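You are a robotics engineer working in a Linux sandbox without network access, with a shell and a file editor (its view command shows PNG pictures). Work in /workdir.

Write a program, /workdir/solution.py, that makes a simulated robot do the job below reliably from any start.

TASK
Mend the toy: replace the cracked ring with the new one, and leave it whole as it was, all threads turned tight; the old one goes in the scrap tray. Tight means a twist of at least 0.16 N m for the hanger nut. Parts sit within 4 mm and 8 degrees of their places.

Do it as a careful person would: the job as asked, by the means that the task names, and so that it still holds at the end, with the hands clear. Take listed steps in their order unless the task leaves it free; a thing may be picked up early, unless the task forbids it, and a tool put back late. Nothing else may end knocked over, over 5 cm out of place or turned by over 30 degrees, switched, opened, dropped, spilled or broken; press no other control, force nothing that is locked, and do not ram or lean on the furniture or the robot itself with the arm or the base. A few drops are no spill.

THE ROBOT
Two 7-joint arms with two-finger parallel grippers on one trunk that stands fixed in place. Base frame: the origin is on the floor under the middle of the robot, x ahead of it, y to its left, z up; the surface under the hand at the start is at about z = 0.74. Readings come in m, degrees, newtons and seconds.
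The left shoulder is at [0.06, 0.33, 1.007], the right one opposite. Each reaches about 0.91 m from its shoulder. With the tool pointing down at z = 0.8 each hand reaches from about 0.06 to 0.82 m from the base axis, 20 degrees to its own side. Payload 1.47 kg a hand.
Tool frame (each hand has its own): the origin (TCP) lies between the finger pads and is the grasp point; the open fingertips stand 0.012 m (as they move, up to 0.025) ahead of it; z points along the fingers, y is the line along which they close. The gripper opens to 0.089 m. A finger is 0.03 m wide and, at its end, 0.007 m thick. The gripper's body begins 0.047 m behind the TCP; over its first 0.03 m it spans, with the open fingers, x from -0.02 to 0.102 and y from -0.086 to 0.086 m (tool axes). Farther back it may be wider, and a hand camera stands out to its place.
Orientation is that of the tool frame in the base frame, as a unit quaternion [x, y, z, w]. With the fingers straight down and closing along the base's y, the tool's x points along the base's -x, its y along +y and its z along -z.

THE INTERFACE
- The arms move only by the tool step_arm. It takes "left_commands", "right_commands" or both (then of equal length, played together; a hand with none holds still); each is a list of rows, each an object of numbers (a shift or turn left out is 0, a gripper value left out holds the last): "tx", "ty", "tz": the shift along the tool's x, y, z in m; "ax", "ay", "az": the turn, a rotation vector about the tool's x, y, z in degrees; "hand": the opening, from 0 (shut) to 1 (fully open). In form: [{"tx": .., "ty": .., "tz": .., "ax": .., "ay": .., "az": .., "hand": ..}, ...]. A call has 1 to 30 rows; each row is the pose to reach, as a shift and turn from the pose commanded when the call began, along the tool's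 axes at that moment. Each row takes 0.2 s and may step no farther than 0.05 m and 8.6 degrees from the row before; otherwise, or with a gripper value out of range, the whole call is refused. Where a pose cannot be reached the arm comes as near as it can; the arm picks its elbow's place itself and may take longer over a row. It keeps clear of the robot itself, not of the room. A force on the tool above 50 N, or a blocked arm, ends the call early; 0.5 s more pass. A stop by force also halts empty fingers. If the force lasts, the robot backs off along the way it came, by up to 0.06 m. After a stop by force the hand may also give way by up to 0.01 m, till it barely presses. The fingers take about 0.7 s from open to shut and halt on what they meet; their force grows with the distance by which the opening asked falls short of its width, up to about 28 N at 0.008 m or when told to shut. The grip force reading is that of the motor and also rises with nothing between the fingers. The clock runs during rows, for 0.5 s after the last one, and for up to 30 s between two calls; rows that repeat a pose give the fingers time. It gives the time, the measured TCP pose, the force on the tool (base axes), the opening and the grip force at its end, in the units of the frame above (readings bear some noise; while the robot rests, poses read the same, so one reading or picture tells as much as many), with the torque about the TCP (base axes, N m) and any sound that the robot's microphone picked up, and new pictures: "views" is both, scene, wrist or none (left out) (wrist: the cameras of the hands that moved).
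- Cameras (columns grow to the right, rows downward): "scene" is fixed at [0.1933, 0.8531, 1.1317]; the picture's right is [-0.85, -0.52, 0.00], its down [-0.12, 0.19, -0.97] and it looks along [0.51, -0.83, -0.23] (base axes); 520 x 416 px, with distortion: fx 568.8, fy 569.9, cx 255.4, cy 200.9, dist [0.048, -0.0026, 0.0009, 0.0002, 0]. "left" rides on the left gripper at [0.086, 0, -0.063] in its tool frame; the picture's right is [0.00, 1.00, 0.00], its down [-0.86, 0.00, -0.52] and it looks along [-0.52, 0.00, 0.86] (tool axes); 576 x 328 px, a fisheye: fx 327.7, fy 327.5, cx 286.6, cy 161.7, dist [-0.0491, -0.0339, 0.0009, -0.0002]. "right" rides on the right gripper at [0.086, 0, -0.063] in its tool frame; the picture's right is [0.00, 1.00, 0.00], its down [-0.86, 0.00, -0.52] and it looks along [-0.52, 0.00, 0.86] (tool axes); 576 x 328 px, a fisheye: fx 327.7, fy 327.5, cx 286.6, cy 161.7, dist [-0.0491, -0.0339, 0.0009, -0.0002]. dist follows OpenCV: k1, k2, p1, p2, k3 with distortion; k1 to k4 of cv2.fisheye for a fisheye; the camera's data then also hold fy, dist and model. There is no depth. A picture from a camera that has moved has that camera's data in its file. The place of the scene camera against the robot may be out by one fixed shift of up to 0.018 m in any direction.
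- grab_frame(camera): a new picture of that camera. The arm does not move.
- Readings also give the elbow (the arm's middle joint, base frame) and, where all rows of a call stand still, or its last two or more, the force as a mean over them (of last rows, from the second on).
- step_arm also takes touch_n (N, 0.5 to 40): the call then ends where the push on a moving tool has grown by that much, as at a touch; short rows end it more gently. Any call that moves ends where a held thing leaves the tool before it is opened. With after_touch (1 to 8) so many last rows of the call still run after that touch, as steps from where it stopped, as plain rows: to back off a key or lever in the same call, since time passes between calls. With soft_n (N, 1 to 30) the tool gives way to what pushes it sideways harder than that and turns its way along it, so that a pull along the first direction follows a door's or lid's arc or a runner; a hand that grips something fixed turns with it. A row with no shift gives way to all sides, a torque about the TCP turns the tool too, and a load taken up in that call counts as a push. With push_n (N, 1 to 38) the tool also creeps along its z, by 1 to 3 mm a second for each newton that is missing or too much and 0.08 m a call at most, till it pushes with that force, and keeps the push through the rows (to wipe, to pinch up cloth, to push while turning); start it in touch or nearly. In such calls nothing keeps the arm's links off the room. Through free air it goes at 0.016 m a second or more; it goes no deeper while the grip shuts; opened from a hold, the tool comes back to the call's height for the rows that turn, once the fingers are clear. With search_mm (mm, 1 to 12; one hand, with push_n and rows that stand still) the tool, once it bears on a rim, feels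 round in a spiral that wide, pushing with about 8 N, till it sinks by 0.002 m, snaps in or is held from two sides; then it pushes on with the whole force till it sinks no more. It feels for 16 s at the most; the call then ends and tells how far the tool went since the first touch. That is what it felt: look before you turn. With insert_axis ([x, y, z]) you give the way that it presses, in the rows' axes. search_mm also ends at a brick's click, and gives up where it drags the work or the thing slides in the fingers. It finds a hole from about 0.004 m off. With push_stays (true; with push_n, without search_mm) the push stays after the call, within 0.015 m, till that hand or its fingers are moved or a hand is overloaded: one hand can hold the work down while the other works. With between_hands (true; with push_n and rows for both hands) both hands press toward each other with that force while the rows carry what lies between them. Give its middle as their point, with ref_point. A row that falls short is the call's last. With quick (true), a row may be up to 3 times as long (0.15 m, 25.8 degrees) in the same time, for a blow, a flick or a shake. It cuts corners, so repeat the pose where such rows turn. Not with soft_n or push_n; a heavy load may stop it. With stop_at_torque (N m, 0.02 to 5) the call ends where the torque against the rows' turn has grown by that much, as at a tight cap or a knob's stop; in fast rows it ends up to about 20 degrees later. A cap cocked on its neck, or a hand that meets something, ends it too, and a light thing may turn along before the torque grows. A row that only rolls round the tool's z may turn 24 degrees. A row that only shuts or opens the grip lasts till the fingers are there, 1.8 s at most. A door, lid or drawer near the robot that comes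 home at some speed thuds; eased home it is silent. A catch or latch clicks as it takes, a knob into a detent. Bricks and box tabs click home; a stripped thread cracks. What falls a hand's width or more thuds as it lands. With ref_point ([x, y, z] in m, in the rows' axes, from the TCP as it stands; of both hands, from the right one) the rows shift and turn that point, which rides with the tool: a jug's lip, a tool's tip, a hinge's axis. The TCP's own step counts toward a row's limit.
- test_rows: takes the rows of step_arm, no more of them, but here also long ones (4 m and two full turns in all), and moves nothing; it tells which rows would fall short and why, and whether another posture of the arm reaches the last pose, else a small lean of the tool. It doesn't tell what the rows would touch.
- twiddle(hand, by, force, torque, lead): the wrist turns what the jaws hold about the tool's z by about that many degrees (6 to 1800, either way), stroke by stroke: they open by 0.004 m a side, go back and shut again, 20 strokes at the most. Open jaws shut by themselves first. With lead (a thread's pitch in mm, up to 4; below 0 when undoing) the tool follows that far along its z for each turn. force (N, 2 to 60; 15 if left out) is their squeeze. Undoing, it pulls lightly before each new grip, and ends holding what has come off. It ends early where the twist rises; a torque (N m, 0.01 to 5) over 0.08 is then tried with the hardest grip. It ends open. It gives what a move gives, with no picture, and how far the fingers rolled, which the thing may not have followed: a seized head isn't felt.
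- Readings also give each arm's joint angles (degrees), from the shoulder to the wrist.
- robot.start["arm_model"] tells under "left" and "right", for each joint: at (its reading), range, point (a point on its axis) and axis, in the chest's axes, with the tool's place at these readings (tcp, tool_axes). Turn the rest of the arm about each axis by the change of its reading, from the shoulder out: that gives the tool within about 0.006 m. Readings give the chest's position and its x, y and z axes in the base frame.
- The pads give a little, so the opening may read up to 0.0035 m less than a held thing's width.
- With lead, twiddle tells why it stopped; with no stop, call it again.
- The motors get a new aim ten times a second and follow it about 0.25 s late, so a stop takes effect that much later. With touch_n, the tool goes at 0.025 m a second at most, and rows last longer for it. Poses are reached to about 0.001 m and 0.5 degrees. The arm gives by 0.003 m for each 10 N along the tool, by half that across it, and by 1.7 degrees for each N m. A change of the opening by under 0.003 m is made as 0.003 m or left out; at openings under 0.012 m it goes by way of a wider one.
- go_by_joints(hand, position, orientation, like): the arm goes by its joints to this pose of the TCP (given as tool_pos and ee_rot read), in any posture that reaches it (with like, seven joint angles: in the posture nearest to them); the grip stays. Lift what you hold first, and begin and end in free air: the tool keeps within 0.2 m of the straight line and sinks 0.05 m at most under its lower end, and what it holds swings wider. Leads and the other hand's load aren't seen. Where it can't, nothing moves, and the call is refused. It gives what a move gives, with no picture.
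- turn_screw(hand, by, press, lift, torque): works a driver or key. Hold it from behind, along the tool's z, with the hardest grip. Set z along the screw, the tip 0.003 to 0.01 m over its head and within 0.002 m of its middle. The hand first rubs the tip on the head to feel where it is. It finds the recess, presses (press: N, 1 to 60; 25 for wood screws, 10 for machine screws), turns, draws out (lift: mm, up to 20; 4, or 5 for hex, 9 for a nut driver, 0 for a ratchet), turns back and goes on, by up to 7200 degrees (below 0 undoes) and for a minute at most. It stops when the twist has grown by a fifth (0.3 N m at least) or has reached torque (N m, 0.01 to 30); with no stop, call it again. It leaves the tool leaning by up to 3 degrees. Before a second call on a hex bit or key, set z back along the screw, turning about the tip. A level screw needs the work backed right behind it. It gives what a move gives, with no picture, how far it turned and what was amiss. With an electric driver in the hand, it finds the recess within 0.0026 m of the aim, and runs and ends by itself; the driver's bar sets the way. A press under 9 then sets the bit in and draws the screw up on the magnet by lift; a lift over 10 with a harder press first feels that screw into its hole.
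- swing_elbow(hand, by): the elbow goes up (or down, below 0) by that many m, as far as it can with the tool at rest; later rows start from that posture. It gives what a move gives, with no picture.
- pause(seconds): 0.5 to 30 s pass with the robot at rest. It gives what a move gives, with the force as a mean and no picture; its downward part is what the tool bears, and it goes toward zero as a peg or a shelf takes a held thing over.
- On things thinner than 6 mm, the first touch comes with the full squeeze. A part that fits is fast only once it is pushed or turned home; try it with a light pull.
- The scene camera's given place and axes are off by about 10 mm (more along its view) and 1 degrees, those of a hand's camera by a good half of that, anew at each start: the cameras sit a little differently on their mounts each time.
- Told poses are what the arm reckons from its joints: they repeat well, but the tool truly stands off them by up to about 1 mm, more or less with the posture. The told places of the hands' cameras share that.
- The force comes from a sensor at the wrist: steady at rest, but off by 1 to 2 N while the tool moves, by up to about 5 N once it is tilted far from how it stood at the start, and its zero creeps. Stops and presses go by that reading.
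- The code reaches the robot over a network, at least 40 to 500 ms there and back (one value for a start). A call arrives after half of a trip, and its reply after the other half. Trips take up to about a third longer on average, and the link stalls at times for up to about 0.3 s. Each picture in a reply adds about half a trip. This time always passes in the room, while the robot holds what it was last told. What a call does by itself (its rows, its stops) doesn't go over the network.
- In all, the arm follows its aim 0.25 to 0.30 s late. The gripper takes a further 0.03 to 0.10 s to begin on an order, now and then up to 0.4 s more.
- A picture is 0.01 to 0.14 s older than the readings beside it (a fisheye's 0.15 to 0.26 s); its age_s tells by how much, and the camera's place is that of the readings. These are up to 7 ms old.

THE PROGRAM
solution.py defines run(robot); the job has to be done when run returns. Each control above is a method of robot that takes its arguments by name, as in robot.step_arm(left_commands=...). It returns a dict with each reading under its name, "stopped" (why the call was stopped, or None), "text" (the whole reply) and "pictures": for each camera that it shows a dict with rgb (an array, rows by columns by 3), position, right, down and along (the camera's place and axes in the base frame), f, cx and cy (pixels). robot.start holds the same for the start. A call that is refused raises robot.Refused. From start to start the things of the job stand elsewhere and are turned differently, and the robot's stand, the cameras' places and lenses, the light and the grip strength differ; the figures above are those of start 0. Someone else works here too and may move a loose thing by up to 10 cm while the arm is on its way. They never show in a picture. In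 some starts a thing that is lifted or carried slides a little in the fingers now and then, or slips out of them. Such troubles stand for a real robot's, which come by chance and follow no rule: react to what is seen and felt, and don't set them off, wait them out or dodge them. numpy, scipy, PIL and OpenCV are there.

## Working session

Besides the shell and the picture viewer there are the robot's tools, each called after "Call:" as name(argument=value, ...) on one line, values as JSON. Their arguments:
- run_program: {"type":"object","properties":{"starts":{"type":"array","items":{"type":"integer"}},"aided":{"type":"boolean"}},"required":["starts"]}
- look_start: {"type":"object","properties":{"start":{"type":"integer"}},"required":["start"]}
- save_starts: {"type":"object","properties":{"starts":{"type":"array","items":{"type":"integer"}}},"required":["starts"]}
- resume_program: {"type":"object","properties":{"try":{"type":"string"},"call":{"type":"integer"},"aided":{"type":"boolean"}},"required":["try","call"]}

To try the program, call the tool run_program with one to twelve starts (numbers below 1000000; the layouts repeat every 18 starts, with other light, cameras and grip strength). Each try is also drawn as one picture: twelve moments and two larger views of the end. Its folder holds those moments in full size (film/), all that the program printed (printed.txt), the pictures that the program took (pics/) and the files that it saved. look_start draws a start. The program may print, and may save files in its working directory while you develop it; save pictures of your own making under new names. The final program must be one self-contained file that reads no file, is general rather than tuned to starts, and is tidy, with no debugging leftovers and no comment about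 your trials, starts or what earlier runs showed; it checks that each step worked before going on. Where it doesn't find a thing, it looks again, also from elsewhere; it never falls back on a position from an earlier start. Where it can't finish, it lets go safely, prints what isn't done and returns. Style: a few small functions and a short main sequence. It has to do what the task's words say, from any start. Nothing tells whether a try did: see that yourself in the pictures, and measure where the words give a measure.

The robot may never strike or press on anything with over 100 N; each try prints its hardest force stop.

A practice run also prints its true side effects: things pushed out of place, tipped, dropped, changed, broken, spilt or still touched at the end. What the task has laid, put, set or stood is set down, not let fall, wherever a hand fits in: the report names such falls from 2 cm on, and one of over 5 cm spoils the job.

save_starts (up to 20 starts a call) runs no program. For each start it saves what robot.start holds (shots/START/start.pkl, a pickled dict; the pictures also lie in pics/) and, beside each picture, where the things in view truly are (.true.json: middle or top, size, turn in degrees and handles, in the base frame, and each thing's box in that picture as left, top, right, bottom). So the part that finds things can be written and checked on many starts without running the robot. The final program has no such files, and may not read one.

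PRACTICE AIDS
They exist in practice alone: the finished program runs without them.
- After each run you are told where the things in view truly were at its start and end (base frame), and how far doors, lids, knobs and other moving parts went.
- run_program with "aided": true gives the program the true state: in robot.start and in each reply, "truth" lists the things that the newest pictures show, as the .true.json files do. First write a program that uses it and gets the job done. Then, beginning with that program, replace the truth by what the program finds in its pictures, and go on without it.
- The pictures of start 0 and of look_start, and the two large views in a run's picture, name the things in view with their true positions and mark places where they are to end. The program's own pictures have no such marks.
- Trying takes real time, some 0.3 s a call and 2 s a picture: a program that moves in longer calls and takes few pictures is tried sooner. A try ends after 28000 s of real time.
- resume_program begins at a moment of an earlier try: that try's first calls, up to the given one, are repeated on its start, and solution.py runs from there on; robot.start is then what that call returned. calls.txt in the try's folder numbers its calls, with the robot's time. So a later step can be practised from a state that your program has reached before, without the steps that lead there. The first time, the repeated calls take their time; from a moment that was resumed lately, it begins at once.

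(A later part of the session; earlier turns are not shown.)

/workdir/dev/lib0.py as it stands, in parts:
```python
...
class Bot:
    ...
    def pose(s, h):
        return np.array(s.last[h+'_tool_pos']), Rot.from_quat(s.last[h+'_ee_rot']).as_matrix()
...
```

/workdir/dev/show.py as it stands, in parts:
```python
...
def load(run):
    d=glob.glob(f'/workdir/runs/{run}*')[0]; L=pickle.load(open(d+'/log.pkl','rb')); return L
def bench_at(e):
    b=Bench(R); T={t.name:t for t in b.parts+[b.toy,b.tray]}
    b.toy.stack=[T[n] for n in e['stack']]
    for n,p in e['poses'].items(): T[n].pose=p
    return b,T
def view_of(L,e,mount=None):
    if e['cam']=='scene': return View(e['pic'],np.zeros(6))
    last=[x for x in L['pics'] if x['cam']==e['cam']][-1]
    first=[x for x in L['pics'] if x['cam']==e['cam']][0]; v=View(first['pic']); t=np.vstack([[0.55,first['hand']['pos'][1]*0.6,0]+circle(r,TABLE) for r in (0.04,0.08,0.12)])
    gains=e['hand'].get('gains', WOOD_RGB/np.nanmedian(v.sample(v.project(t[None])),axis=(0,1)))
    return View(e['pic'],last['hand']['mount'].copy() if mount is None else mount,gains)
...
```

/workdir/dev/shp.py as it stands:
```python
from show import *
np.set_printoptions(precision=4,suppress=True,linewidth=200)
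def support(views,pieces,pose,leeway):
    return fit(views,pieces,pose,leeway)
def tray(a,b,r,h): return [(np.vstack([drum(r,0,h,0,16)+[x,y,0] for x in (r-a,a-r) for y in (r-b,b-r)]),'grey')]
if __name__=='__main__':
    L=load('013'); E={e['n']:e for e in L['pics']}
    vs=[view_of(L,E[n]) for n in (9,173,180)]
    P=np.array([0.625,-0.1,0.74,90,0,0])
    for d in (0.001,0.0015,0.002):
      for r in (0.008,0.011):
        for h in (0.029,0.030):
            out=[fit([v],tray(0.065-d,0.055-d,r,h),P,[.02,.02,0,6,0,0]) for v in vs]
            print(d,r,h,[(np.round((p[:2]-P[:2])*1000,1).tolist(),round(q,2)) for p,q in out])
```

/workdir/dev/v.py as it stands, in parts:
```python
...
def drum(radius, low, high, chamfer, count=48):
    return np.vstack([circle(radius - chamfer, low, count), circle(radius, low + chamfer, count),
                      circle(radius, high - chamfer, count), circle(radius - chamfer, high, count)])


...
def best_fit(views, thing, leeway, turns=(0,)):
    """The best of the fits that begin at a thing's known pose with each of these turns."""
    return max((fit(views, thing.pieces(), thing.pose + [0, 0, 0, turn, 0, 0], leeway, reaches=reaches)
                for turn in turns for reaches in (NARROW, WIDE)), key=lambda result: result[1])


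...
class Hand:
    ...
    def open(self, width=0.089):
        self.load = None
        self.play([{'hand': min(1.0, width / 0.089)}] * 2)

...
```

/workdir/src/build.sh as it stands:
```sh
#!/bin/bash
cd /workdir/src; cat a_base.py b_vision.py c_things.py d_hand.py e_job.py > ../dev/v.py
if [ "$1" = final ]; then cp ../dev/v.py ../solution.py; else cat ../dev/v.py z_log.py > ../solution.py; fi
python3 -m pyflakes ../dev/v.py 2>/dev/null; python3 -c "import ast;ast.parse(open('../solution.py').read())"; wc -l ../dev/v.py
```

Call:
run_program(starts=[47,38], aided=true)

```text
start 47: the program ran to its end; ended at 313 s after 167 calls; force stops 0; side effects: none; picture: runs/018_start47/film.png
truly, at the start (base frame, m): toy spindle middle [0.468, 0.118, 0.829], turned -98.0 degrees; ring middle [0.602, 0.146, 0.753], turned -3.0 degrees; pink salt lick middle [0.468, 0.118, 0.817], turned -98.0 degrees; yellow roller middle [0.468, 0.118, 0.851], turned -98.0 degrees; brown molasses lick middle [0.468, 0.118, 0.885], turned -98.0 degrees; hanger nut middle [0.468, 0.118, 0.93], turned -98.0 degrees; cracked ring middle [0.468, 0.118, 0.783], turned -98.0 degrees; toy scrap top [0.625, -0.15, 0.744], turned -90.0 degrees; scrap tray middle [0.625, -0.15, 0.755], turned -90.0 degrees
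truly, at the end (base frame, m): toy spindle middle [0.481, 0.126, 0.829], turned -109.0 degrees; ring middle [0.602, 0.146, 0.753], turned -3.0 degrees; pink salt lick middle [0.481, 0.125, 0.817], turned -109.0 degrees; yellow roller middle [0.481, 0.125, 0.851], turned -109.0 degrees; brown molasses lick middle [0.481, 0.125, 0.885], turned -109.0 degrees; hanger nut middle [0.481, 0.126, 0.93], turned -109.0 degrees; cracked ring middle [0.48, 0.125, 0.783], turned -109.0 degrees; toy scrap top [0.625, -0.15, 0.744], turned -90.0 degrees; scrap tray middle [0.625, -0.15, 0.755], turned -90.0 degrees
[([0.473, 0.121], -98.0, 0)] -98.0
end  [0.4408, -0.2706, 1.0789] roll -0.0 [0.1, -0.2, -0.2] 0.0889 L [0.1, 0.1, -0.2] -0.01 [([0.472, 0.121], -98.0, 0)] -98.0
(0.012, 0.089, 2, 20)
press  [0.4487, 0.1265, 0.7668] roll 0.8 [-0.2, -5.9, 19.6] 0.0896 L [0.1, -0.2, -0.4] -0.02 [([0.473, 0.122], -98.0, 0)] -98.0
idle  [0.4487, 0.1265, 0.7668] roll 0.8 [-0.3, -5.9, 19.5] 0.0896 L [0.1, -0.3, -0.2] -0.01 [([0.473, 0.122], -98.0, 0)] -98.0
idle  [0.4487, 0.1265, 0.7668] roll 0.8 [-0.2, -5.8, 19.5] 0.0896 L [0.3, -0.1, -0.2] -0.02 [([0.473, 0.122], -98.0, 0)] -98.0
at  [0.4488, 0.1264, 0.7667] roll 0.8 [-0.1, -5.9, 19.4] 0.0896 L [0.3, -0.4, -0.4] -0.02 [([0.473, 0.122], -98.0, 0)] -98.0
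roll  [0.4489, 0.1267, 0.7667] roll 1.0 [0.1, -5.4, 19.2] 0.0899 L [3.4, 0.0, -0.4] 0.3 [([0.473, 0.122], -99.0, 0)] -100.0
roll  [0.4483, 0.1264, 0.7663] roll 1.0 [-0.3, -4.8, 18.8] 0.0899 L [4.8, -0.7, -0.5] 0.35 [([0.474, 0.122], -102.0, 0)] -102.0
roll  [0.4476, 0.127, 0.7663] roll 1.0 [-1.5, -5.4, 19.3] 0.0899 L [4.2, -1.3, -0.3] 0.36 [([0.474, 0.121], -105.0, 1)] -105.0
roll  [0.4473, 0.1272, 0.7663] roll 1.0 [-2.2, -5.3, 20.1] 0.0899 L [4.2, -1.5, 0.1] 0.36 [([0.475, 0.121], -106.0, 1)] -106.0
end  [0.4402, -0.2697, 1.0817] roll -0.1 [-0.2, 0.1, 0.1] 0.0889 L [0.1, -0.3, 0.0] -0.01 [([0.476, 0.123], -106.0, 0)] -106.0
(0.012, 0.089, 2, 28)
press  [0.4553, 0.1286, 0.7652] roll -0.0 [-0.4, -7.7, 27.7] 0.0899 L [0.3, -0.1, -0.3] -0.01 [([0.477, 0.125], -104.0, 0)] -104.0
idle  [0.4553, 0.1286, 0.7652] roll -0.1 [-0.4, -7.7, 28.1] 0.0899 L [0.2, 0.1, -0.3] -0.01 [([0.477, 0.125], -104.0, 0)] -104.0
idle  [0.4553, 0.1286, 0.7652] roll -0.1 [-0.5, -7.7, 28.0] 0.0899 L [0.4, 0.0, -0.3] -0.01 [([0.477, 0.125], -104.0, 0)] -104.0
at  [0.4552, 0.1286, 0.7652] roll -0.1 [-0.6, -7.7, 28.1] 0.0899 L [0.1, 0.1, -0.1] -0.01 [([0.477, 0.125], -104.0, 0)] -104.0
roll  [0.4551, 0.1291, 0.7653] roll -0.0 [-0.7, -7.0, 28.1] 0.0899 L [3.4, 0.6, 0.8] 0.37 [([0.478, 0.125], -106.0, 0)] -106.0
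roll  [0.4544, 0.1292, 0.7652] roll -0.0 [-1.4, -6.9, 28.2] 0.0899 L [5.0, -1.1, -0.2] 0.55 [([0.479, 0.124], -108.0, 0)] -108.0
roll  [0.4543, 0.1294, 0.7651] roll -0.1 [-2.0, -7.4, 28.5] 0.0903 L [4.9, -0.4, -0.2] 0.35 [([0.479, 0.124], -109.0, 0)] -109.0
roll  [0.4542, 0.1294, 0.7652] roll -0.1 [-1.9, -7.3, 28.4] 0.0903 L [4.5, 0.4, 0.5] 0.37 [([0.479, 0.123], -110.0, 1)] -110.0
end  [0.4401, -0.2698, 1.0798] roll -0.2 [-0.3, -0.4, 0.3] 0.0889 L [0.4, 0.1, 0.1] -0.02 [([0.481, 0.126], -109.0, 0)] -109.0

start 38: the program ran to its end; ended at 351 s after 175 calls; force stops 0; side effects: none; picture: runs/018_start38/film.png
truly, at the start (base frame, m): toy spindle middle [0.679, 0.233, 0.829], turned -37.0 degrees; ring middle [0.685, 0.115, 0.753], turned 99.0 degrees; pink salt lick middle [0.679, 0.233, 0.817], turned -37.0 degrees; yellow roller middle [0.679, 0.233, 0.851], turned -37.0 degrees; brown molasses lick middle [0.679, 0.233, 0.885], turned -37.0 degrees; hanger nut middle [0.679, 0.233, 0.93], turned -37.0 degrees; cracked ring middle [0.679, 0.233, 0.783], turned -37.0 degrees; toy scrap top [0.534, -0.096, 0.744], turned 173.0 degrees; scrap tray middle [0.534, -0.096, 0.755], turned 173.0 degrees
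truly, at the end (base frame, m): toy spindle middle [0.676, 0.236, 0.829], turned -60.0 degrees; ring middle [0.685, 0.115, 0.753], turned 99.0 degrees; pink salt lick middle [0.676, 0.235, 0.817], turned -60.0 degrees; yellow roller middle [0.676, 0.235, 0.851], turned -60.0 degrees; brown molasses lick middle [0.676, 0.235, 0.885], turned -61.0 degrees; hanger nut middle [0.676, 0.236, 0.93], turned -60.0 degrees; cracked ring middle [0.676, 0.235, 0.783], turned -60.0 degrees; toy scrap top [0.534, -0.096, 0.744], turned 173.0 degrees; scrap tray middle [0.534, -0.096, 0.755], turned 173.0 degrees
723] roll 0.6 [0.4, -1.5, 20.5] 0.0632 L [-0.1, 1.1, -0.2] 0.61 [([0.682, 0.237], -41.0, 0)] -41.0
end  [0.4404, -0.2703, 1.0797] roll 0.2 [0.5, 0.0, -0.1] 0.0883 L [0.0, 0.1, 0.0] 0.0 [([0.681, 0.236], -40.0, 0)] -40.0
(0.012, 0.089, 2, 20)
press  [0.6602, 0.2368, 0.7654] roll 0.5 [-2.4, -6.1, 20.5] 0.0899 L [-0.4, 0.0, 0.0] -0.01 [([0.681, 0.238], -39.0, 0)] -39.0
idle  [0.6603, 0.2368, 0.7654] roll 0.5 [-2.2, -6.2, 20.3] 0.0899 L [-0.5, 0.0, -0.1] -0.01 [([0.681, 0.238], -39.0, 0)] -39.0
idle  [0.6603, 0.2368, 0.7654] roll 0.5 [-2.2, -6.2, 20.4] 0.0899 L [-0.5, 0.1, -0.1] -0.01 [([0.681, 0.238], -39.0, 0)] -39.0
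at  [0.6603, 0.2368, 0.7654] roll 0.5 [-2.0, -6.2, 20.6] 0.0899 L [-0.1, 0.0, 0.0] 0.0 [([0.681, 0.238], -39.0, 0)] -39.0
roll  [0.6599, 0.2373, 0.7655] roll 0.5 [-2.8, -5.8, 20.6] 0.0899 L [3.8, 0.9, -0.2] 0.44 [([0.682, 0.238], -41.0, 0)] -42.0
roll  [0.6598, 0.2374, 0.7655] roll 0.4 [-3.5, -6.1, 20.6] 0.0899 L [5.3, 0.1, -0.2] 0.48 [([0.683, 0.238], -44.0, 0)] -45.0
roll  [0.6597, 0.2372, 0.7653] roll 0.6 [-3.9, -6.5, 20.7] 0.0896 L [5.7, 0.2, 0.0] 0.52 [([0.684, 0.237], -47.0, 0)] -47.0
roll  [0.6596, 0.2372, 0.7647] roll 0.6 [-4.0, -6.8, 20.4] 0.0893 L [6.1, 0.4, 0.0] 0.51 [([0.684, 0.238], -50.0, 1)] -50.0
end  [0.4401, -0.2697, 1.08] roll -0.2 [0.1, 0.0, -0.5] 0.0883 L [0.0, 0.0, -0.2] 0.0 [([0.684, 0.239], -49.0, 0)] -49.0
(0.012, 0.089, 2, 28)
press  [0.6664, 0.2415, 0.7643] roll 0.4 [-2.0, -5.9, 27.4] 0.0893 L [-0.1, 0.1, -0.1] 0.0 [([0.68, 0.247], -44.0, 0)] -44.0
idle  [0.6663, 0.2419, 0.7643] roll 0.6 [-1.5, -4.8, 26.3] 0.0893 L [0.1, 0.2, -0.2] 0.0 [([0.68, 0.247], -44.0, 0)] -44.0
idle  [0.6663, 0.2424, 0.7643] roll 0.7 [-1.0, -4.0, 27.5] 0.0893 L [-0.1, 0.1, -0.2] 0.0 [([0.679, 0.248], -43.0, 0)] -43.0
at  [0.6663, 0.2443, 0.7639] roll 0.8 [-0.1, -1.9, 27.4] 0.0888 L [-0.2, 0.1, -0.1] -0.01 [([0.679, 0.249], -43.0, 0)] -43.0
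roll  [0.6668, 0.244, 0.764] roll 0.8 [1.1, -1.8, 27.2] 0.0888 L [2.9, 2.0, -0.2] 0.47 [([0.68, 0.248], -45.0, 0)] -45.0
roll  [0.667, 0.2431, 0.7638] roll 0.8 [0.3, -3.6, 27.4] 0.0888 L [4.2, 1.6, -0.1] 0.47 [([0.68, 0.248], -46.0, 0)] -46.0
roll  [0.6675, 0.2419, 0.7637] roll 0.8 [-0.3, -5.4, 27.4] 0.0883 L [5.8, 0.5, -0.1] 0.58 [([0.681, 0.247], -48.0, 0)] -48.0
roll  [0.6673, 0.241, 0.7633] roll 0.8 [-0.9, -6.7, 27.8] 0.0883 L [6.3, -0.3, -0.2] 0.63 [([0.682, 0.247], -51.0, 0)] -51.0
end  [0.4416, -0.271, 1.0806] roll -0.2 [0.6, -0.1, -0.7] 0.0883 L [-0.2, 0.0, 0.0] 0.0 [([0.676, 0.236], -60.0, 0)] -60.0
```

```bash
cd /workdir; cat runs/018_start47/printed.txt runs/018_start38/printed.txt | cut -c1-170
```

```text
(0, 0.064, 0, 20)
press  [0.4475, 0.1157, 0.7735] roll -0.0 [0.6, -2.6, 21.9] 0.0595 L [0.2, 0.2, -0.1] 0.0 [([0.472, 0.121], -98.0, 0)] -98.0
idle  the held thing left [0.4483, 0.1164, 0.7723] roll 0.1 [3.7, 1.1, 17.5] 0.0651 L [0.2, 0.1, -0.3] -0.01 [([0.472, 0.121], -98.0, 0)] -98.0
idle  the held thing left [0.4471, 0.1171, 0.7733] roll 0.0 [1.9, 0.2, 21.1] 0.0598 L [0.0, 0.0, -0.4] -0.01 [([0.472, 0.121], -98.0, 0)] -98.0
at  [0.4473, 0.1157, 0.773] roll 0.3 [0.9, -2.7, 20.7] 0.0619 L [0.1, -0.2, -0.1] 0.0 [([0.473, 0.121], -98.0, 0)] -98.0
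roll  [0.4473, 0.1158, 0.773] roll 0.3 [0.9, -2.5, 20.6] 0.0619 L [-1.1, 0.0, 2.5] 0.48 [([0.473, 0.121], -98.0, 0)] -98.0
roll  [0.4474, 0.1158, 0.773] roll 0.3 [1.0, -2.4, 20.6] 0.0619 L [-1.4, -0.1, 0.0] 0.48 [([0.473, 0.121], -98.0, 0)] -98.0
roll  [0.4474, 0.1158, 0.773] roll 0.1 [0.9, -2.5, 20.7] 0.0619 L [1.0, -0.3, -0.2] 0.54 [([0.473, 0.121], -98.0, 0)] -98.0
roll  [0.4474, 0.1158, 0.773] roll 0.2 [0.9, -2.4, 20.7] 0.0619 L [0.9, -0.4, -0.2] 0.52 [([0.473, 0.121], -98.0, 0)] -98.0
end  [0.4408, -0.2706, 1.0789] roll -0.0 [0.1, -0.2, -0.2] 0.0889 L [0.1, 0.1, -0.2] -0.01 [([0.472, 0.121], -98.0, 0)] -98.0
(0.012, 0.089, 2, 20)
press  [0.4487, 0.1265, 0.7668] roll 0.8 [-0.2, -5.9, 19.6] 0.0896 L [0.1, -0.2, -0.4] -0.02 [([0.473, 0.122], -98.0, 0)] -98.0
idle  [0.4487, 0.1265, 0.7668] roll 0.8 [-0.3, -5.9, 19.5] 0.0896 L [0.1, -0.3, -0.2] -0.01 [([0.473, 0.122], -98.0, 0)] -98.0
idle  [0.4487, 0.1265, 0.7668] roll 0.8 [-0.2, -5.8, 19.5] 0.0896 L [0.3, -0.1, -0.2] -0.02 [([0.473, 0.122], -98.0, 0)] -98.0
at  [0.4488, 0.1264, 0.7667] roll 0.8 [-0.1, -5.9, 19.4] 0.0896 L [0.3, -0.4, -0.4] -0.02 [([0.473, 0.122], -98.0, 0)] -98.0
roll  [0.4489, 0.1267, 0.7667] roll 1.0 [0.1, -5.4, 19.2] 0.0899 L [3.4, 0.0, -0.4] 0.3 [([0.473, 0.122], -99.0, 0)] -100.0
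roll  [0.4483, 0.1264, 0.7663] roll 1.0 [-0.3, -4.8, 18.8] 0.0899 L [4.8, -0.7, -0.5] 0.35 [([0.474, 0.122], -102.0, 0)] -102.0
roll  [0.4476, 0.127, 0.7663] roll 1.0 [-1.5, -5.4, 19.3] 0.0899 L [4.2, -1.3, -0.3] 0.36 [([0.474, 0.121], -105.0, 1)] -105.0
roll  [0.4473, 0.1272, 0.7663] roll 1.0 [-2.2, -5.3, 20.1] 0.0899 L [4.2, -1.5, 0.1] 0.36 [([0.475, 0.121], -106.0, 1)] -106.0
end  [0.4402, -0.2697, 1.0817] roll -0.1 [-0.2, 0.1, 0.1] 0.0889 L [0.1, -0.3, 0.0] -0.01 [([0.476, 0.123], -106.0, 0)] -106.0
(0.012, 0.089, 2, 28)
press  [0.4553, 0.1286, 0.7652] roll -0.0 [-0.4, -7.7, 27.7] 0.0899 L [0.3, -0.1, -0.3] -0.01 [([0.477, 0.125], -104.0, 0)] -104.0
idle  [0.4553, 0.1286, 0.7652] roll -0.1 [-0.4, -7.7, 28.1] 0.0899 L [0.2, 0.1, -0.3] -0.01 [([0.477, 0.125], -104.0, 0)] -104.0
idle  [0.4553, 0.1286, 0.7652] roll -0.1 [-0.5, -7.7, 28.0] 0.0899 L [0.4, 0.0, -0.3] -0.01 [([0.477, 0.125], -104.0, 0)] -104.0
at  [0.4552, 0.1286, 0.7652] roll -0.1 [-0.6, -7.7, 28.1] 0.0899 L [0.1, 0.1, -0.1] -0.01 [([0.477, 0.125], -104.0, 0)] -104.0
roll  [0.4551, 0.1291, 0.7653] roll -0.0 [-0.7, -7.0, 28.1] 0.0899 L [3.4, 0.6, 0.8] 0.37 [([0.478, 0.125], -106.0, 0)] -106.0
roll  [0.4544, 0.1292, 0.7652] roll -0.0 [-1.4, -6.9, 28.2] 0.0899 L [5.0, -1.1, -0.2] 0.55 [([0.479, 0.124], -108.0, 0)] -108.0
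roll  [0.4543, 0.1294, 0.7651] roll -0.1 [-2.0, -7.4, 28.5] 0.0903 L [4.9, -0.4, -0.2] 0.35 [([0.479, 0.124], -109.0, 0)] -109.0
roll  [0.4542, 0.1294, 0.7652] roll -0.1 [-1.9, -7.3, 28.4] 0.0903 L [4.5, 0.4, 0.5] 0.37 [([0.479, 0.123], -110.0, 1)] -110.0
end  [0.4401, -0.2698, 1.0798] roll -0.2 [-0.3, -0.4, 0.3] 0.0889 L [0.4, 0.1, 0.1] -0.02 [([0.481, 0.126], -109.0, 0)] -109.0
(0, 0.064, 0, 20)
press  [0.6618, 0.2286, 0.7731] roll 0.3 [0.5, -1.3, 17.0] 0.06 L [-0.4, -0.1, -0.4] 0.0 [([0.681, 0.239], -36.0, 0)] -36.0
idle  [0.6614, 0.2301, 0.7725] roll 0.2 [-0.8, -1.9, 20.4] 0.0616 L [-0.1, -0.1, -0.1] 0.0 [([0.681, 0.239], -36.0, 0)] -36.0
idle  [0.6614, 0.2301, 0.7725] roll 0.2 [-0.8, -1.8, 20.4] 0.0616 L [-0.3, 0.0, 0.0] 0.0 [([0.681, 0.239], -36.0, 0)] -36.0
at  [0.6615, 0.2302, 0.7725] roll 0.3 [-1.8, -2.4, 19.9] 0.0616 L [-0.1, 0.2, -0.1] -0.01 [([0.681, 0.239], -36.0, 0)] -36.0
roll  [0.6622, 0.2295, 0.7727] roll 0.4 [-0.6, -1.8, 19.3] 0.0616 L [2.7, 1.1, 0.7] 0.65 [([0.682, 0.239], -37.0, 0)] -37.0
roll  [0.6625, 0.2294, 0.7727] roll 0.4 [0.1, -1.7, 19.3] 0.0621 L [0.2, 2.7, -0.1] 0.6 [([0.682, 0.239], -38.0, 0)] -38.0
roll  the held thing left [0.6626, 0.2294, 0.7724] roll 0.5 [0.1, -2.0, 20.2] 0.0637 L [1.8, -0.2, -0.1] 0.3 [([0.682, 0.237], -40.0, 0)] -41.0
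roll  [0.6626, 0.2294, 0.7723] roll 0.6 [0.4, -1.5, 20.5] 0.0632 L [-0.1, 1.1, -0.2] 0.61 [([0.682, 0.237], -41.0, 0)] -41.0
end  [0.4404, -0.2703, 1.0797] roll 0.2 [0.5, 0.0, -0.1] 0.0883 L [0.0, 0.1, 0.0] 0.0 [([0.681, 0.236], -40.0, 0)] -40.0
(0.012, 0.089, 2, 20)
press  [0.6602, 0.2368, 0.7654] roll 0.5 [-2.4, -6.1, 20.5] 0.0899 L [-0.4, 0.0, 0.0] -0.01 [([0.681, 0.238], -39.0, 0)] -39.0
idle  [0.6603, 0.2368, 0.7654] roll 0.5 [-2.2, -6.2, 20.3] 0.0899 L [-0.5, 0.0, -0.1] -0.01 [([0.681, 0.238], -39.0, 0)] -39.0
idle  [0.6603, 0.2368, 0.7654] roll 0.5 [-2.2, -6.2, 20.4] 0.0899 L [-0.5, 0.1, -0.1] -0.01 [([0.681, 0.238], -39.0, 0)] -39.0
at  [0.6603, 0.2368, 0.7654] roll 0.5 [-2.0, -6.2, 20.6] 0.0899 L [-0.1, 0.0, 0.0] 0.0 [([0.681, 0.238], -39.0, 0)] -39.0
roll  [0.6599, 0.2373, 0.7655] roll 0.5 [-2.8, -5.8, 20.6] 0.0899 L [3.8, 0.9, -0.2] 0.44 [([0.682, 0.238], -41.0, 0)] -42.0
roll  [0.6598, 0.2374, 0.7655] roll 0.4 [-3.5, -6.1, 20.6] 0.0899 L [5.3, 0.1, -0.2] 0.48 [([0.683, 0.238], -44.0, 0)] -45.0
roll  [0.6597, 0.2372, 0.7653] roll 0.6 [-3.9, -6.5, 20.7] 0.0896 L [5.7, 0.2, 0.0] 0.52 [([0.684, 0.237], -47.0, 0)] -47.0
roll  [0.6596, 0.2372, 0.7647] roll 0.6 [-4.0, -6.8, 20.4] 0.0893 L [6.1, 0.4, 0.0] 0.51 [([0.684, 0.238], -50.0, 1)] -50.0
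end  [0.4401, -0.2697, 1.08] roll -0.2 [0.1, 0.0, -0.5] 0.0883 L [0.0, 0.0, -0.2] 0.0 [([0.684, 0.239], -49.0, 0)] -49.0
(0.012, 0.089, 2, 28)
press  [0.6664, 0.2415, 0.7643] roll 0.4 [-2.0, -5.9, 27.4] 0.0893 L [-0.1, 0.1, -0.1] 0.0 [([0.68, 0.247], -44.0, 0)] -44.0
idle  [0.6663, 0.2419, 0.7643] roll 0.6 [-1.5, -4.8, 26.3] 0.0893 L [0.1, 0.2, -0.2] 0.0 [([0.68, 0.247], -44.0, 0)] -44.0
idle  [0.6663, 0.2424, 0.7643] roll 0.7 [-1.0, -4.0, 27.5] 0.0893 L [-0.1, 0.1, -0.2] 0.0 [([0.679, 0.248], -43.0, 0)] -43.0
at  [0.6663, 0.2443, 0.7639] roll 0.8 [-0.1, -1.9, 27.4] 0.0888 L [-0.2, 0.1, -0.1] -0.01 [([0.679, 0.249], -43.0, 0)] -43.0
roll  [0.6668, 0.244, 0.764] roll 0.8 [1.1, -1.8, 27.2] 0.0888 L [2.9, 2.0, -0.2] 0.47 [([0.68, 0.248], -45.0, 0)] -45.0
roll  [0.667, 0.2431, 0.7638] roll 0.8 [0.3, -3.6, 27.4] 0.0888 L [4.2, 1.6, -0.1] 0.47 [([0.68, 0.248], -46.0, 0)] -46.0
roll  [0.6675, 0.2419, 0.7637] roll 0.8 [-0.3, -5.4, 27.4] 0.0883 L [5.8, 0.5, -0.1] 0.58 [([0.681, 0.247], -48.0, 0)] -48.0
roll  [0.6673, 0.241, 0.7633] roll 0.8 [-0.9, -6.7, 27.8] 0.0883 L [6.3, -0.3, -0.2] 0.63 [([0.682, 0.247], -51.0, 0)] -51.0
end  [0.4416, -0.271, 1.0806] roll -0.2 [0.6, -0.1, -0.7] 0.0883 L [-0.2, 0.0, 0.0] 0.0 [([0.676, 0.236], -60.0, 0)] -60.0
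```

```bash
cd /workdir/src; ./build.sh; cd ../dev; cat > t14.py <<'E'
from shp import *
import glob
NM={'toy': 'toy spindle', 'new ring': 'ring', 'pink lick': 'pink salt lick', 'brown lick': 'brown molasses lick'}
data=[]
for d in sorted(glob.glob('/workdir/runs/01[56]*')):
    L=pickle.load(open(d+'/log.pkl','rb'))
    for e in L['pics']:
        if e['hand'] and e['hand']['load'] and e['cam']=='left' and e['hand']['pos'][2]>0.95 and e['hand']['load']!='toy' and e['hand']['pitch']<50:
            data.append((d[-8:],e,view_of(L,e)))
pickle.dump(data,open('/tmp/inhand.pkl','wb'))
def ev(name,shape):
    out=[]
    for d,e,v in data:
        if e['hand']['load']!=name: continue
        b,T=bench_at(e); t=T[name]; t.shape=shape
        p,q=best_fit([v],t,[.01,.01,.01,4 if t.lobes else 0,6,6])
        tr=e['truth'].get(NM.get(name,name)); ts=e['truth'].get('toy spindle') or [x for x in e['truth'].values() if abs(x['centre'][0]-b.toy.pose[0])<0.01][0]
        R=Rotation.from_euler('z',-e['hand']['heading'],degrees=True)
        rel=R.apply([*((p[:2]-b.toy.pose[:2])-(np.array(tr['centre'][:2])-ts['centre'][:2])),p[2]-tr['foot_top_z'][0]])*1e3
        h=R.apply(p[:3]-e['hand']['pos'])*1e3
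        relnom=rel[:2]-(h[:2]-[3,0])
        tl=R.apply([p[4],p[5],0])
        out.append([*rel,*relnom,q,*tl[:2]])
    out=np.array(out); return np.round(out.mean(0),2), np.round(out.std(0),2)[:5], len(out)
np.set_printoptions(precision=2)
for name,sh in (('new ring',drum(.0275,0,.026,.002,8)),('yellow roller',drum(.0275,0,.026,.002,8)),('pink lick',drum(.028,0,.042,.002)),('brown lick',drum(.028,0,.042,.002))):
    print(name,*ev(name,sh))
for R,c,H in ((27.5,3,26),(27.5,4,26),(27,3,26),(27.5,3,25.5),(28,4,26)):
    for name in ('new ring','yellow roller'): print(R,c,H,name,*ev(name,drum(R/1e3,0,H/1e3,c/1e3,8)))
E
time python3 t14.py; cat ../runs/01[456]*/log.txt | grep " locate" | grep -v TROUBLE | sed 's/.* locate //; s/\[[^]]*\]//' | awk '{for(i=1;i<=NF;i++) if($i=="err"){print $1,$(i-1)}}' | sort -k1,1 -k2n | awk '{if($1!=p){printf "\n%s:",$1;n=0} if(n++<8) printf " %s",$2; p=$1}'
```

```text
1010 ../dev/v.py
new ring [ 1.9   0.12  0.56  0.67  0.71  0.7   0.14 -1.4 ] [0.51 0.58 0.36 0.72 0.67] 8
yellow roller [ 0.31  0.01  0.31  0.23  0.54  0.69  0.17 -0.34] [0.71 0.38 0.52 0.78 0.51] 8
pink lick [-0.45  0.17  0.02 -0.29  0.6   0.78  0.15  0.  ] [0.54 0.51 0.44 0.35 0.47] 8
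brown lick [ 0.53 -0.08 -0.08 -0.57  0.35  0.5  -0.02 -0.02] [0.86 0.49 0.45 0.44 0.4 ] 8
27.5 3 26 new ring [ 0.92  0.14  0.19  0.67  0.71  0.72  0.16 -0.39] [0.51 0.57 0.45 0.72 0.67] 8
27.5 3 26 yellow roller [-0.75  0.02  0.09  0.23  0.54  0.76  0.17  0.3 ] [0.68 0.37 0.43 0.78 0.51] 8
27.5 4 26 new ring [-0.45  0.1   0.13  0.67  0.71  0.73  0.11 -0.19] [0.63 0.78 0.4  0.72 0.67] 8
27.5 4 26 yellow roller [-1.91  0.02 -0.01  0.23  0.54  0.78  0.17  0.65] [0.74 0.35 0.41 0.78 0.51] 8
27 3 26 new ring [ 0.08  0.2   0.22  0.67  0.71  0.78  0.19 -0.48] [0.55 0.52 0.43 0.72 0.67] 8
27 3 26 yellow roller [-1.61  0.03  0.09  0.23  0.54  0.71  0.17  0.34] [0.64 0.48 0.47 0.78 0.51] 8
27.5 3 25.5 new ring [-0.85  0.2   0.37  0.67  0.71  0.67  0.19  0.13] [0.74 0.76 0.44 0.72 0.67] 8
27.5 3 25.5 yellow roller [-1.96  0.    0.37  0.23  0.54  0.76  0.18  0.39] [0.82 0.35 0.38 0.78 0.51] 8
28 4 26 new ring [ 0.14  0.12  0.25  0.67  0.71  0.68  0.11 -0.51] [0.67 0.92 0.3  0.72 0.67] 8
28 4 26 yellow roller [-1.06  0.03 -0.05  0.23  0.54  0.77  0.16  0.68] [0.83 0.31 0.44 0.78 0.51] 8

brown: 0.57 0.58 0.62 0.63 0.69 0.69 0.72 0.72
cracked: 0.61 0.79 0.8 0.8 0.8 0.8 0.8 0.81
hanger: 0.5 0.52 0.54 0.56 0.57 0.58 0.6 0.61
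new: 0.74 0.74 0.75 0.75 0.76 0.76 0.76 0.79
pink: 0.77 0.82 0.84 0.85 0.86 0.86 0.86 0.88
scrap: 0.1 0.13 0.14 0.15 0.17 0.22 0.36 0.39
toy: 0.16 0.27 0.41 0.41 0.42 0.42 0.42 0.43
yellow: 0.64 0.65 0.67 0.67 0.69 0.69 0.69 0.69
real	0m9.164s
user	0m8.184s
sys	0m0.497s
```

```bash
cd /workdir/runs; grep -h -E "locate scrap" 016*/log.txt | sed 's/  */ /g' | cut -c1-100; grep -E "locate toy [^e]* 0\.[1-3][0-9]* err" 01[56]*/log.txt | sed 's/  */ /g'| cut -c1-120; grep -h " find " 01[456]*/log.txt | sed 's/.* find //; s/\[[^]]*\]//' | awk '{print $1,$NF}' | sort -k1,1 -k2n | awk '{if($1!=p){printf "\n%s:",$1;n=0} if(n++<8) printf " %s",$2; p=$1}'; echo; grep -h " travel " 016*/log.txt | sed 's/.*\[\([^]]*\)\]$/\1/' | awk -F, '{if($4>m4)m4=$4; if(n6==""||$6<n6)n6=$6; a=$3<0?-$3:$3; if(a>m3)m3=a} END{print m3,m4,n6}'; grep -l -i thud 01*/printed.txt 01*/log.txt; python3 -c "
import pickle;s=pickle.load(open('../shots/0/start.pkl','rb'));print(list(s.keys()))"
```

```text
 181 531.0 locate scrap tray [0.5339, -0.0955] 0.56 err [-0.1, 0.5, -0.0] yaw 1 true yaw 173.0 tilt 
 185 536.0 locate scrap tray [0.5342, -0.0957] 0.51 err [0.2, 0.3, -0.0] yaw -0 true yaw 173.0 tilt 
 174 478.2 locate scrap tray [0.6214, -0.1499] 0.48 err [-3.6, 0.1, 0.0] yaw -1 true yaw -90.0 tilt 
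 178 482.6 locate scrap tray [0.6237, -0.1502] 0.48 err [-1.3, -0.2, 0.0] yaw -2 true yaw -90.0 tilt
 175 544.5 locate scrap tray [0.5459, -0.0337] 0.53 err [0.9, -2.7, 0.0] yaw 1 true yaw 76.0 tilt 0
 179 550.0 locate scrap tray [0.5499, -0.0349] 0.39 err [4.9, -3.9, 0.0] yaw 2 true yaw 76.0 tilt 0
 200 539.2 locate scrap tray [0.6221, -0.1497] 0.51 err [-2.9, 0.3, 0.0] yaw -1 true yaw -90.0 tilt 
 204 543.8 locate scrap tray [0.6239, -0.1505] 0.49 err [-1.1, -0.5, 0.0] yaw 0 true yaw -90.0 tilt 
 198 524.9 locate scrap tray [0.7245, -0.0496] 0.79 err [-0.5, 0.4, -0.0] yaw -0 true yaw -90.0 tilt
 202 529.6 locate scrap tray [0.7261, -0.048] 0.61 err [1.1, 2.0, -0.0] yaw -2 true yaw -90.0 tilt 0
 174 506.2 locate scrap tray [0.5765, -0.0231] 0.44 err [-5.5, -0.1, -0.0] yaw -1 true yaw -90.0 til
 178 510.8 locate scrap tray [0.5787, -0.0223] 0.36 err [-3.3, 0.7, -0.0] yaw -2 true yaw -90.0 tilt
016_start45/log.txt: 57 124.2 locate toy [0.6363, 0.2794] 0.16 err [11.3, -4.6, 0.0] yaw 115 true yaw -115.0 tilt 0
016_start45/log.txt: 60 128.1 locate toy [0.6303, 0.2807] 0.27 err [5.3, -3.3, 0.0] yaw 115 true yaw -115.0 tilt 0

brown: 0.24 0.25 0.26 0.27 0.36 0.38
cracked: 0.23 0.25 0.35 0.37 0.38 0.38 0.38 0.38
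hanger: 0.23 0.25 0.25 0.27 0.28 0.34 0.35 0.4
new: 0.42 0.42 0.51 0.53 0.59 0.59 0.62 0.63
pink: 0.21 0.24 0.28
scrap: 0.26 0.26 0.26 0.27 0.27 0.3 0.31 0.31
toy: 0.19 0.2 0.2 0.21 0.21 0.21 0.21 0.22
yellow: 0.28 0.31 0.31 0.45 0.46
135  170  -27
['stopped', 'text', 'time_s', 'left_tool_pos', 'left_ee_rot', 'left_contact_force', 'left_torque', 'left_gripper_width', 'left_gripper_force', 'left_joint angles', 'left_elbow', 'right_tool_pos', 'right_ee_rot', 'right_contact_force', 'right_torque', 'right_gripper_width', 'right_gripper_force', 'right_joint angles', 'right_elbow', 'chest position', 'chest axes', 'pictures', 'arm_model']
```

```bash
cd /workdir/src && cat build.sh ed.py && cat a_base.py b_vision.py
```

```text
#!/bin/bash
cd /workdir/src; cat a_base.py b_vision.py c_things.py d_hand.py e_job.py > ../dev/v.py
if [ "$1" = final ]; then cp ../dev/v.py ../solution.py; else cat ../dev/v.py z_log.py > ../solution.py; fi
python3 -m pyflakes ../dev/v.py 2>/dev/null; python3 -c "import ast;ast.parse(open('../solution.py').read())"; wc -l ../dev/v.py
def sub(f,a,b,n=1):
    s=open(f).read(); assert s.count(a)>=1,(f,a); open(f,'w').write(s.replace(a,b) if n==0 else s.replace(a,b,n))
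def swap(f,start,end,new):
    s=open(f).read(); a=s.index(start); b=s.index(end,a+1) if end else len(s); open(f,'w').write(s[:a]+new+s[b:])
"""Mend the stacking toy: swap its cracked ring for the new one and tighten the hanger nut."""
from contextlib import suppress

import cv2
import numpy as np
from scipy import ndimage
from scipy.optimize import least_squares
from scipy.spatial.transform import Rotation

UP = np.array([0.0, 0.0, 1.0])
TABLE = 0.74
HUB, SHOULDER, TIP = 0.030, 0.162, 0.178  # heights on the spindle, from its foot
TILTED, STEEP, UPRIGHT = 46, 70, 90       # pitches of a hand; tilted, it clears the shaft
LOW, HIGH = 0.85, 1.0                     # tool heights that clear loose parts, and the whole toy
MOUNT_LEEWAY = [0.006] * 3 + [0.01] * 3  # how far a hand's camera may sit off, in m and radians
WIDE, NARROW = (18, 10, 5, 3, 3), (6, 3, 3)  # pixels searched for edges, round by round

# Colours as log red/green, log green/blue and log green, followed by the spread of each.
WOOD_RGB = (190, 152, 98)
COLOURS = {
    'wood': (0.21, 0.40, 5.0, 0.06, 0.08, 0.30), 'paper': (0.02, 0.15, 5.0, 0.05, 0.06, 0.50),
    'grey': (-0.04, -0.01, 4.7, 0.06, 0.07, 0.70), 'red': (1.00, 0.05, 4.2, 0.28, 0.15, 0.50),
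    'green': (-0.80, 0.55, 4.7, 0.25, 0.16, 0.55), 'pale': (-0.25, 0.27, 4.7, 0.12, 0.10, 0.45),
    'pink': (0.22, 0.11, 5.0, 0.09, 0.07, 0.40), 'yellow': (0.20, 1.25, 4.9, 0.10, 0.30, 0.50),
    'brown': (0.41, 0.32, 4.1, 0.12, 0.12, 0.35),
}


class Trouble(Exception):
    """A step did not work out; the job goes on from a fresh look."""


# ---------------------------------------------------------------- geometry

def level(heading):
    return np.array([np.cos(np.radians(heading)), np.sin(np.radians(heading)), 0.0])


def bearing(vector):
    return np.degrees(np.arctan2(vector[1], vector[0]))


def wrap(angle, period):
    return (angle + period / 2) % period - period / 2


def at_height(point, z):
    return np.array([point[0], point[1], z])


def apart(a, b):
    return np.hypot(a[0] - b[0], a[1] - b[1])


def attitude(heading, pitch):
    """Tool axes as columns: fingers pitched down along the heading, closing level, camera below."""
    z = level(heading) * np.cos(np.radians(pitch)) - UP * np.sin(np.radians(pitch))
    y = level(heading + 90)
    return np.column_stack([np.cross(y, z), y, z])


def circle(radius, z, count=48):
    return np.array([radius * level(a) + z * UP for a in np.arange(count) * 360 / count])


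def drum(radius, low, high, chamfer, count=48):
    return np.vstack([circle(radius - chamfer, low, count), circle(radius, low + chamfer, count),
                      circle(radius, high - chamfer, count), circle(radius - chamfer, high, count)])


def placed(points, pose):
    """Points of a thing in the base frame; a pose is x, y, z, yaw and two tilts."""
    return points @ Rotation.from_euler('zxy', pose[3:], degrees=True).as_matrix().T + pose[:3]


# ---------------------------------------------------------------- pictures

class View:
    """A picture with its camera; mount corrects the camera's told place and axes."""

    def __init__(self, picture, mount=np.zeros(6), gains=1):
        self.picture, self.mount = picture, mount
        self.eye = np.array(picture['position'])
        self.axes = np.array([picture['right'], picture['down'], picture['along']]).T
        self.rgb = cv2.GaussianBlur((picture['rgb'] * gains).astype(np.float32), (0, 0), 0.7)

    def project(self, points, mount=None):
        mount = self.mount if mount is None else mount
        rays = ((points - self.eye) @ self.axes - mount[:3]) @ Rotation.from_rotvec(mount[3:]).as_matrix()
        off_axis = np.linalg.norm(rays[..., :2], axis=-1) + 1e-12
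        angle = np.arctan2(off_axis, rays[..., 2])
        lens, k = self.picture, self.picture['dist']
        if lens['model'] == 'fisheye':
            radius = angle * np.polyval([k[3], k[2], k[1], k[0], 1], angle ** 2)
        else:
            slope = np.tan(np.minimum(angle, 1.0))
            radius = slope * np.polyval([k[4], k[1], k[0], 1], slope ** 2)
        radius = np.where(angle < 1.1, radius, 9.0)
        return rays[..., :2] * (radius / off_axis)[..., None] * [lens['f'], lens['fy']] + [lens['cx'], lens['cy']]

    def sample(self, pixels):
        """Colours at a table of pixel places, NaN outside the picture."""
        return cv2.remap(self.rgb, pixels.astype(np.float32), None, cv2.INTER_LINEAR,
                         borderMode=cv2.BORDER_CONSTANT, borderValue=(np.nan,) * 3)

    def shows(self, colour, points):
        return likeness(self.sample(self.project(points)), colour)

    def outline(self, points, pose):
        """Points of a convex piece that lie on its silhouette, their pixels and outward normals."""
        world = placed(points, pose)
        rays = world - self.eye
        ahead = rays.mean(0) / np.linalg.norm(rays.mean(0))
        side = np.cross(self.axes[:, 1], ahead)
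        flat = np.column_stack([rays @ side, rays @ np.cross(ahead, side)]) / (rays @ ahead)[:, None]
        hull = cv2.convexHull((1000 * flat).astype(np.float32), returnPoints=False).ravel()
        hull = np.append(hull, hull[0])
        run = np.append(0, np.cumsum(np.linalg.norm(np.diff(flat[hull], axis=0), axis=1)))
        marks = np.linspace(0, run[-1], 96, endpoint=False)
        rim = np.column_stack([np.interp(marks, run, points[hull, k]) for k in range(3)])
        pixels = self.project(placed(rim, pose))
        normals = (np.roll(pixels, -1, 0) - np.roll(pixels, 1, 0))[:, ::-1] * [1, -1]
        return rim, pixels, normals / (np.linalg.norm(normals, axis=1)[:, None] + 1e-9)

    def edges(self, pieces, pose, reach):
        """Silhouette points in view, where their edges really lie (or NaN), and their normals."""
        outlines = [self.outline(points, pose) for points, _ in pieces]
        steps = np.arange(-reach - 3, reach + 3.1, 0.5)
        for (_, colour), (rim, pixels, normals) in zip(pieces, outlines):
            keep = np.all((pixels > 4) & (pixels < np.array(self.rgb.shape[1::-1]) - 5), axis=1)
            for _, other, _ in outlines:
                if other is not pixels:
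                    cover = other.astype(np.float32)
                    keep &= [cv2.pointPolygonTest(cover, tuple(p), True) < -1 for p in pixels]
            if colour and keep.any():
                rim, pixels, normals = rim[keep], pixels[keep], normals[keep]
                lines = pixels[:, None] + steps[:, None] * normals[:, None]
                along = (normals[:, ::-1] * [1, -1])[:, None]
                profiles = np.mean([self.sample(lines + k * along) for k in (-1, 0, 1)], axis=0)
                shifts = steps[0] + 0.5 * colour_ends(profiles, colour)
                yield rim, pixels + shifts[:, None] * normals, normals


def likeness(rgb, colour):
    """How surely pixels have this colour rather than another, from 0 to 1."""
    logs = np.log(rgb + 12.0)
    tint = np.concatenate([-np.diff(logs, axis=-1), logs[..., 1:2]], axis=-1)
    odds = {name: (1 + np.sum(((tint - c[:3]) / c[3:]) ** 2, axis=-1) / 8) ** -5 for name, c in COLOURS.items()}
    return odds[colour] / (sum(odds.values()) + 0.002)


def colour_ends(profiles, colour):
    """Fractional index at which each profile leaves the colour, NaN where it does not."""
    like = likeness(profiles, colour)
    inner, outer = like[:, 2:-10], like[:, 10:-2]
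    slope = np.nan_to_num(np.linalg.norm(profiles[:, 7:-5] - profiles[:, 5:-7], axis=-1))
    score = np.nan_to_num(slope * np.maximum(inner - outer, 0) * np.sqrt(inner))
    rows, best = np.arange(len(score)), score.argmax(1)
    for _ in range(4):
        best = np.clip(best, 1, slope.shape[1] - 2)
        before, peak, after = (slope[rows, best + k] for k in (-1, 0, 1))
        index = 6 + best + 0.5 * (before - after) / (before - 2 * peak + after - 1e-6)
        best = best - 1 + np.argmax([before, peak, after], axis=0)
    return np.where((score.max(1) > 1.5) & (peak >= np.maximum(before, after)), index, np.nan)


def fit(views, pieces, pose, leeway, mount_leeway=None, reaches=WIDE):
    """Fit coloured pieces to the edges in the views, and the views' common mount if it has leeway.

    Returns the pose and the share of the silhouettes that the edges bear out."""
    first = np.append(pose, views[0].mount)
    scale = np.append(leeway, mount_leeway or np.zeros(6))
    loose = np.eye(12)[:, scale > 0] * scale[:, None]
    change = np.zeros(loose.shape[1])

    def misses(change):
        pose, mount = np.split(first + loose @ change, 2)
        return np.concatenate([[np.nan]] + [
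            np.sum((view.project(placed(rim, pose), mount if mount_leeway else None) - found) * normals, 1)
            for view, rim, found, normals in edges])

    for reach in reaches:
        edges = [(view, *edge) for view in views for edge in view.edges(pieces, pose, reach)]
        change = least_squares(lambda c: np.append(np.nan_to_num(misses(c)), c), change,
                               loss='soft_l1', f_scale=reach / 6).x
        pose, mount = np.split(first + loose @ change, 2)
        if mount_leeway:
            views[0].mount[:] = mount
    miss = np.abs(misses(change))
    return pose, np.sum(np.exp(-0.5 * np.nan_to_num(miss, nan=9.0) ** 2)) / max(len(miss), 24)


def best_fit(views, thing, leeway, turns=(0,)):
    """The best of the fits that begin at a thing's known pose with each of these turns."""
    return max((fit(views, thing.pieces(), thing.pose + [0, 0, 0, turn, 0, 0], leeway, reaches=reaches)
                for turn in turns for reaches in (NARROW, WIDE)), key=lambda result: result[1])
```

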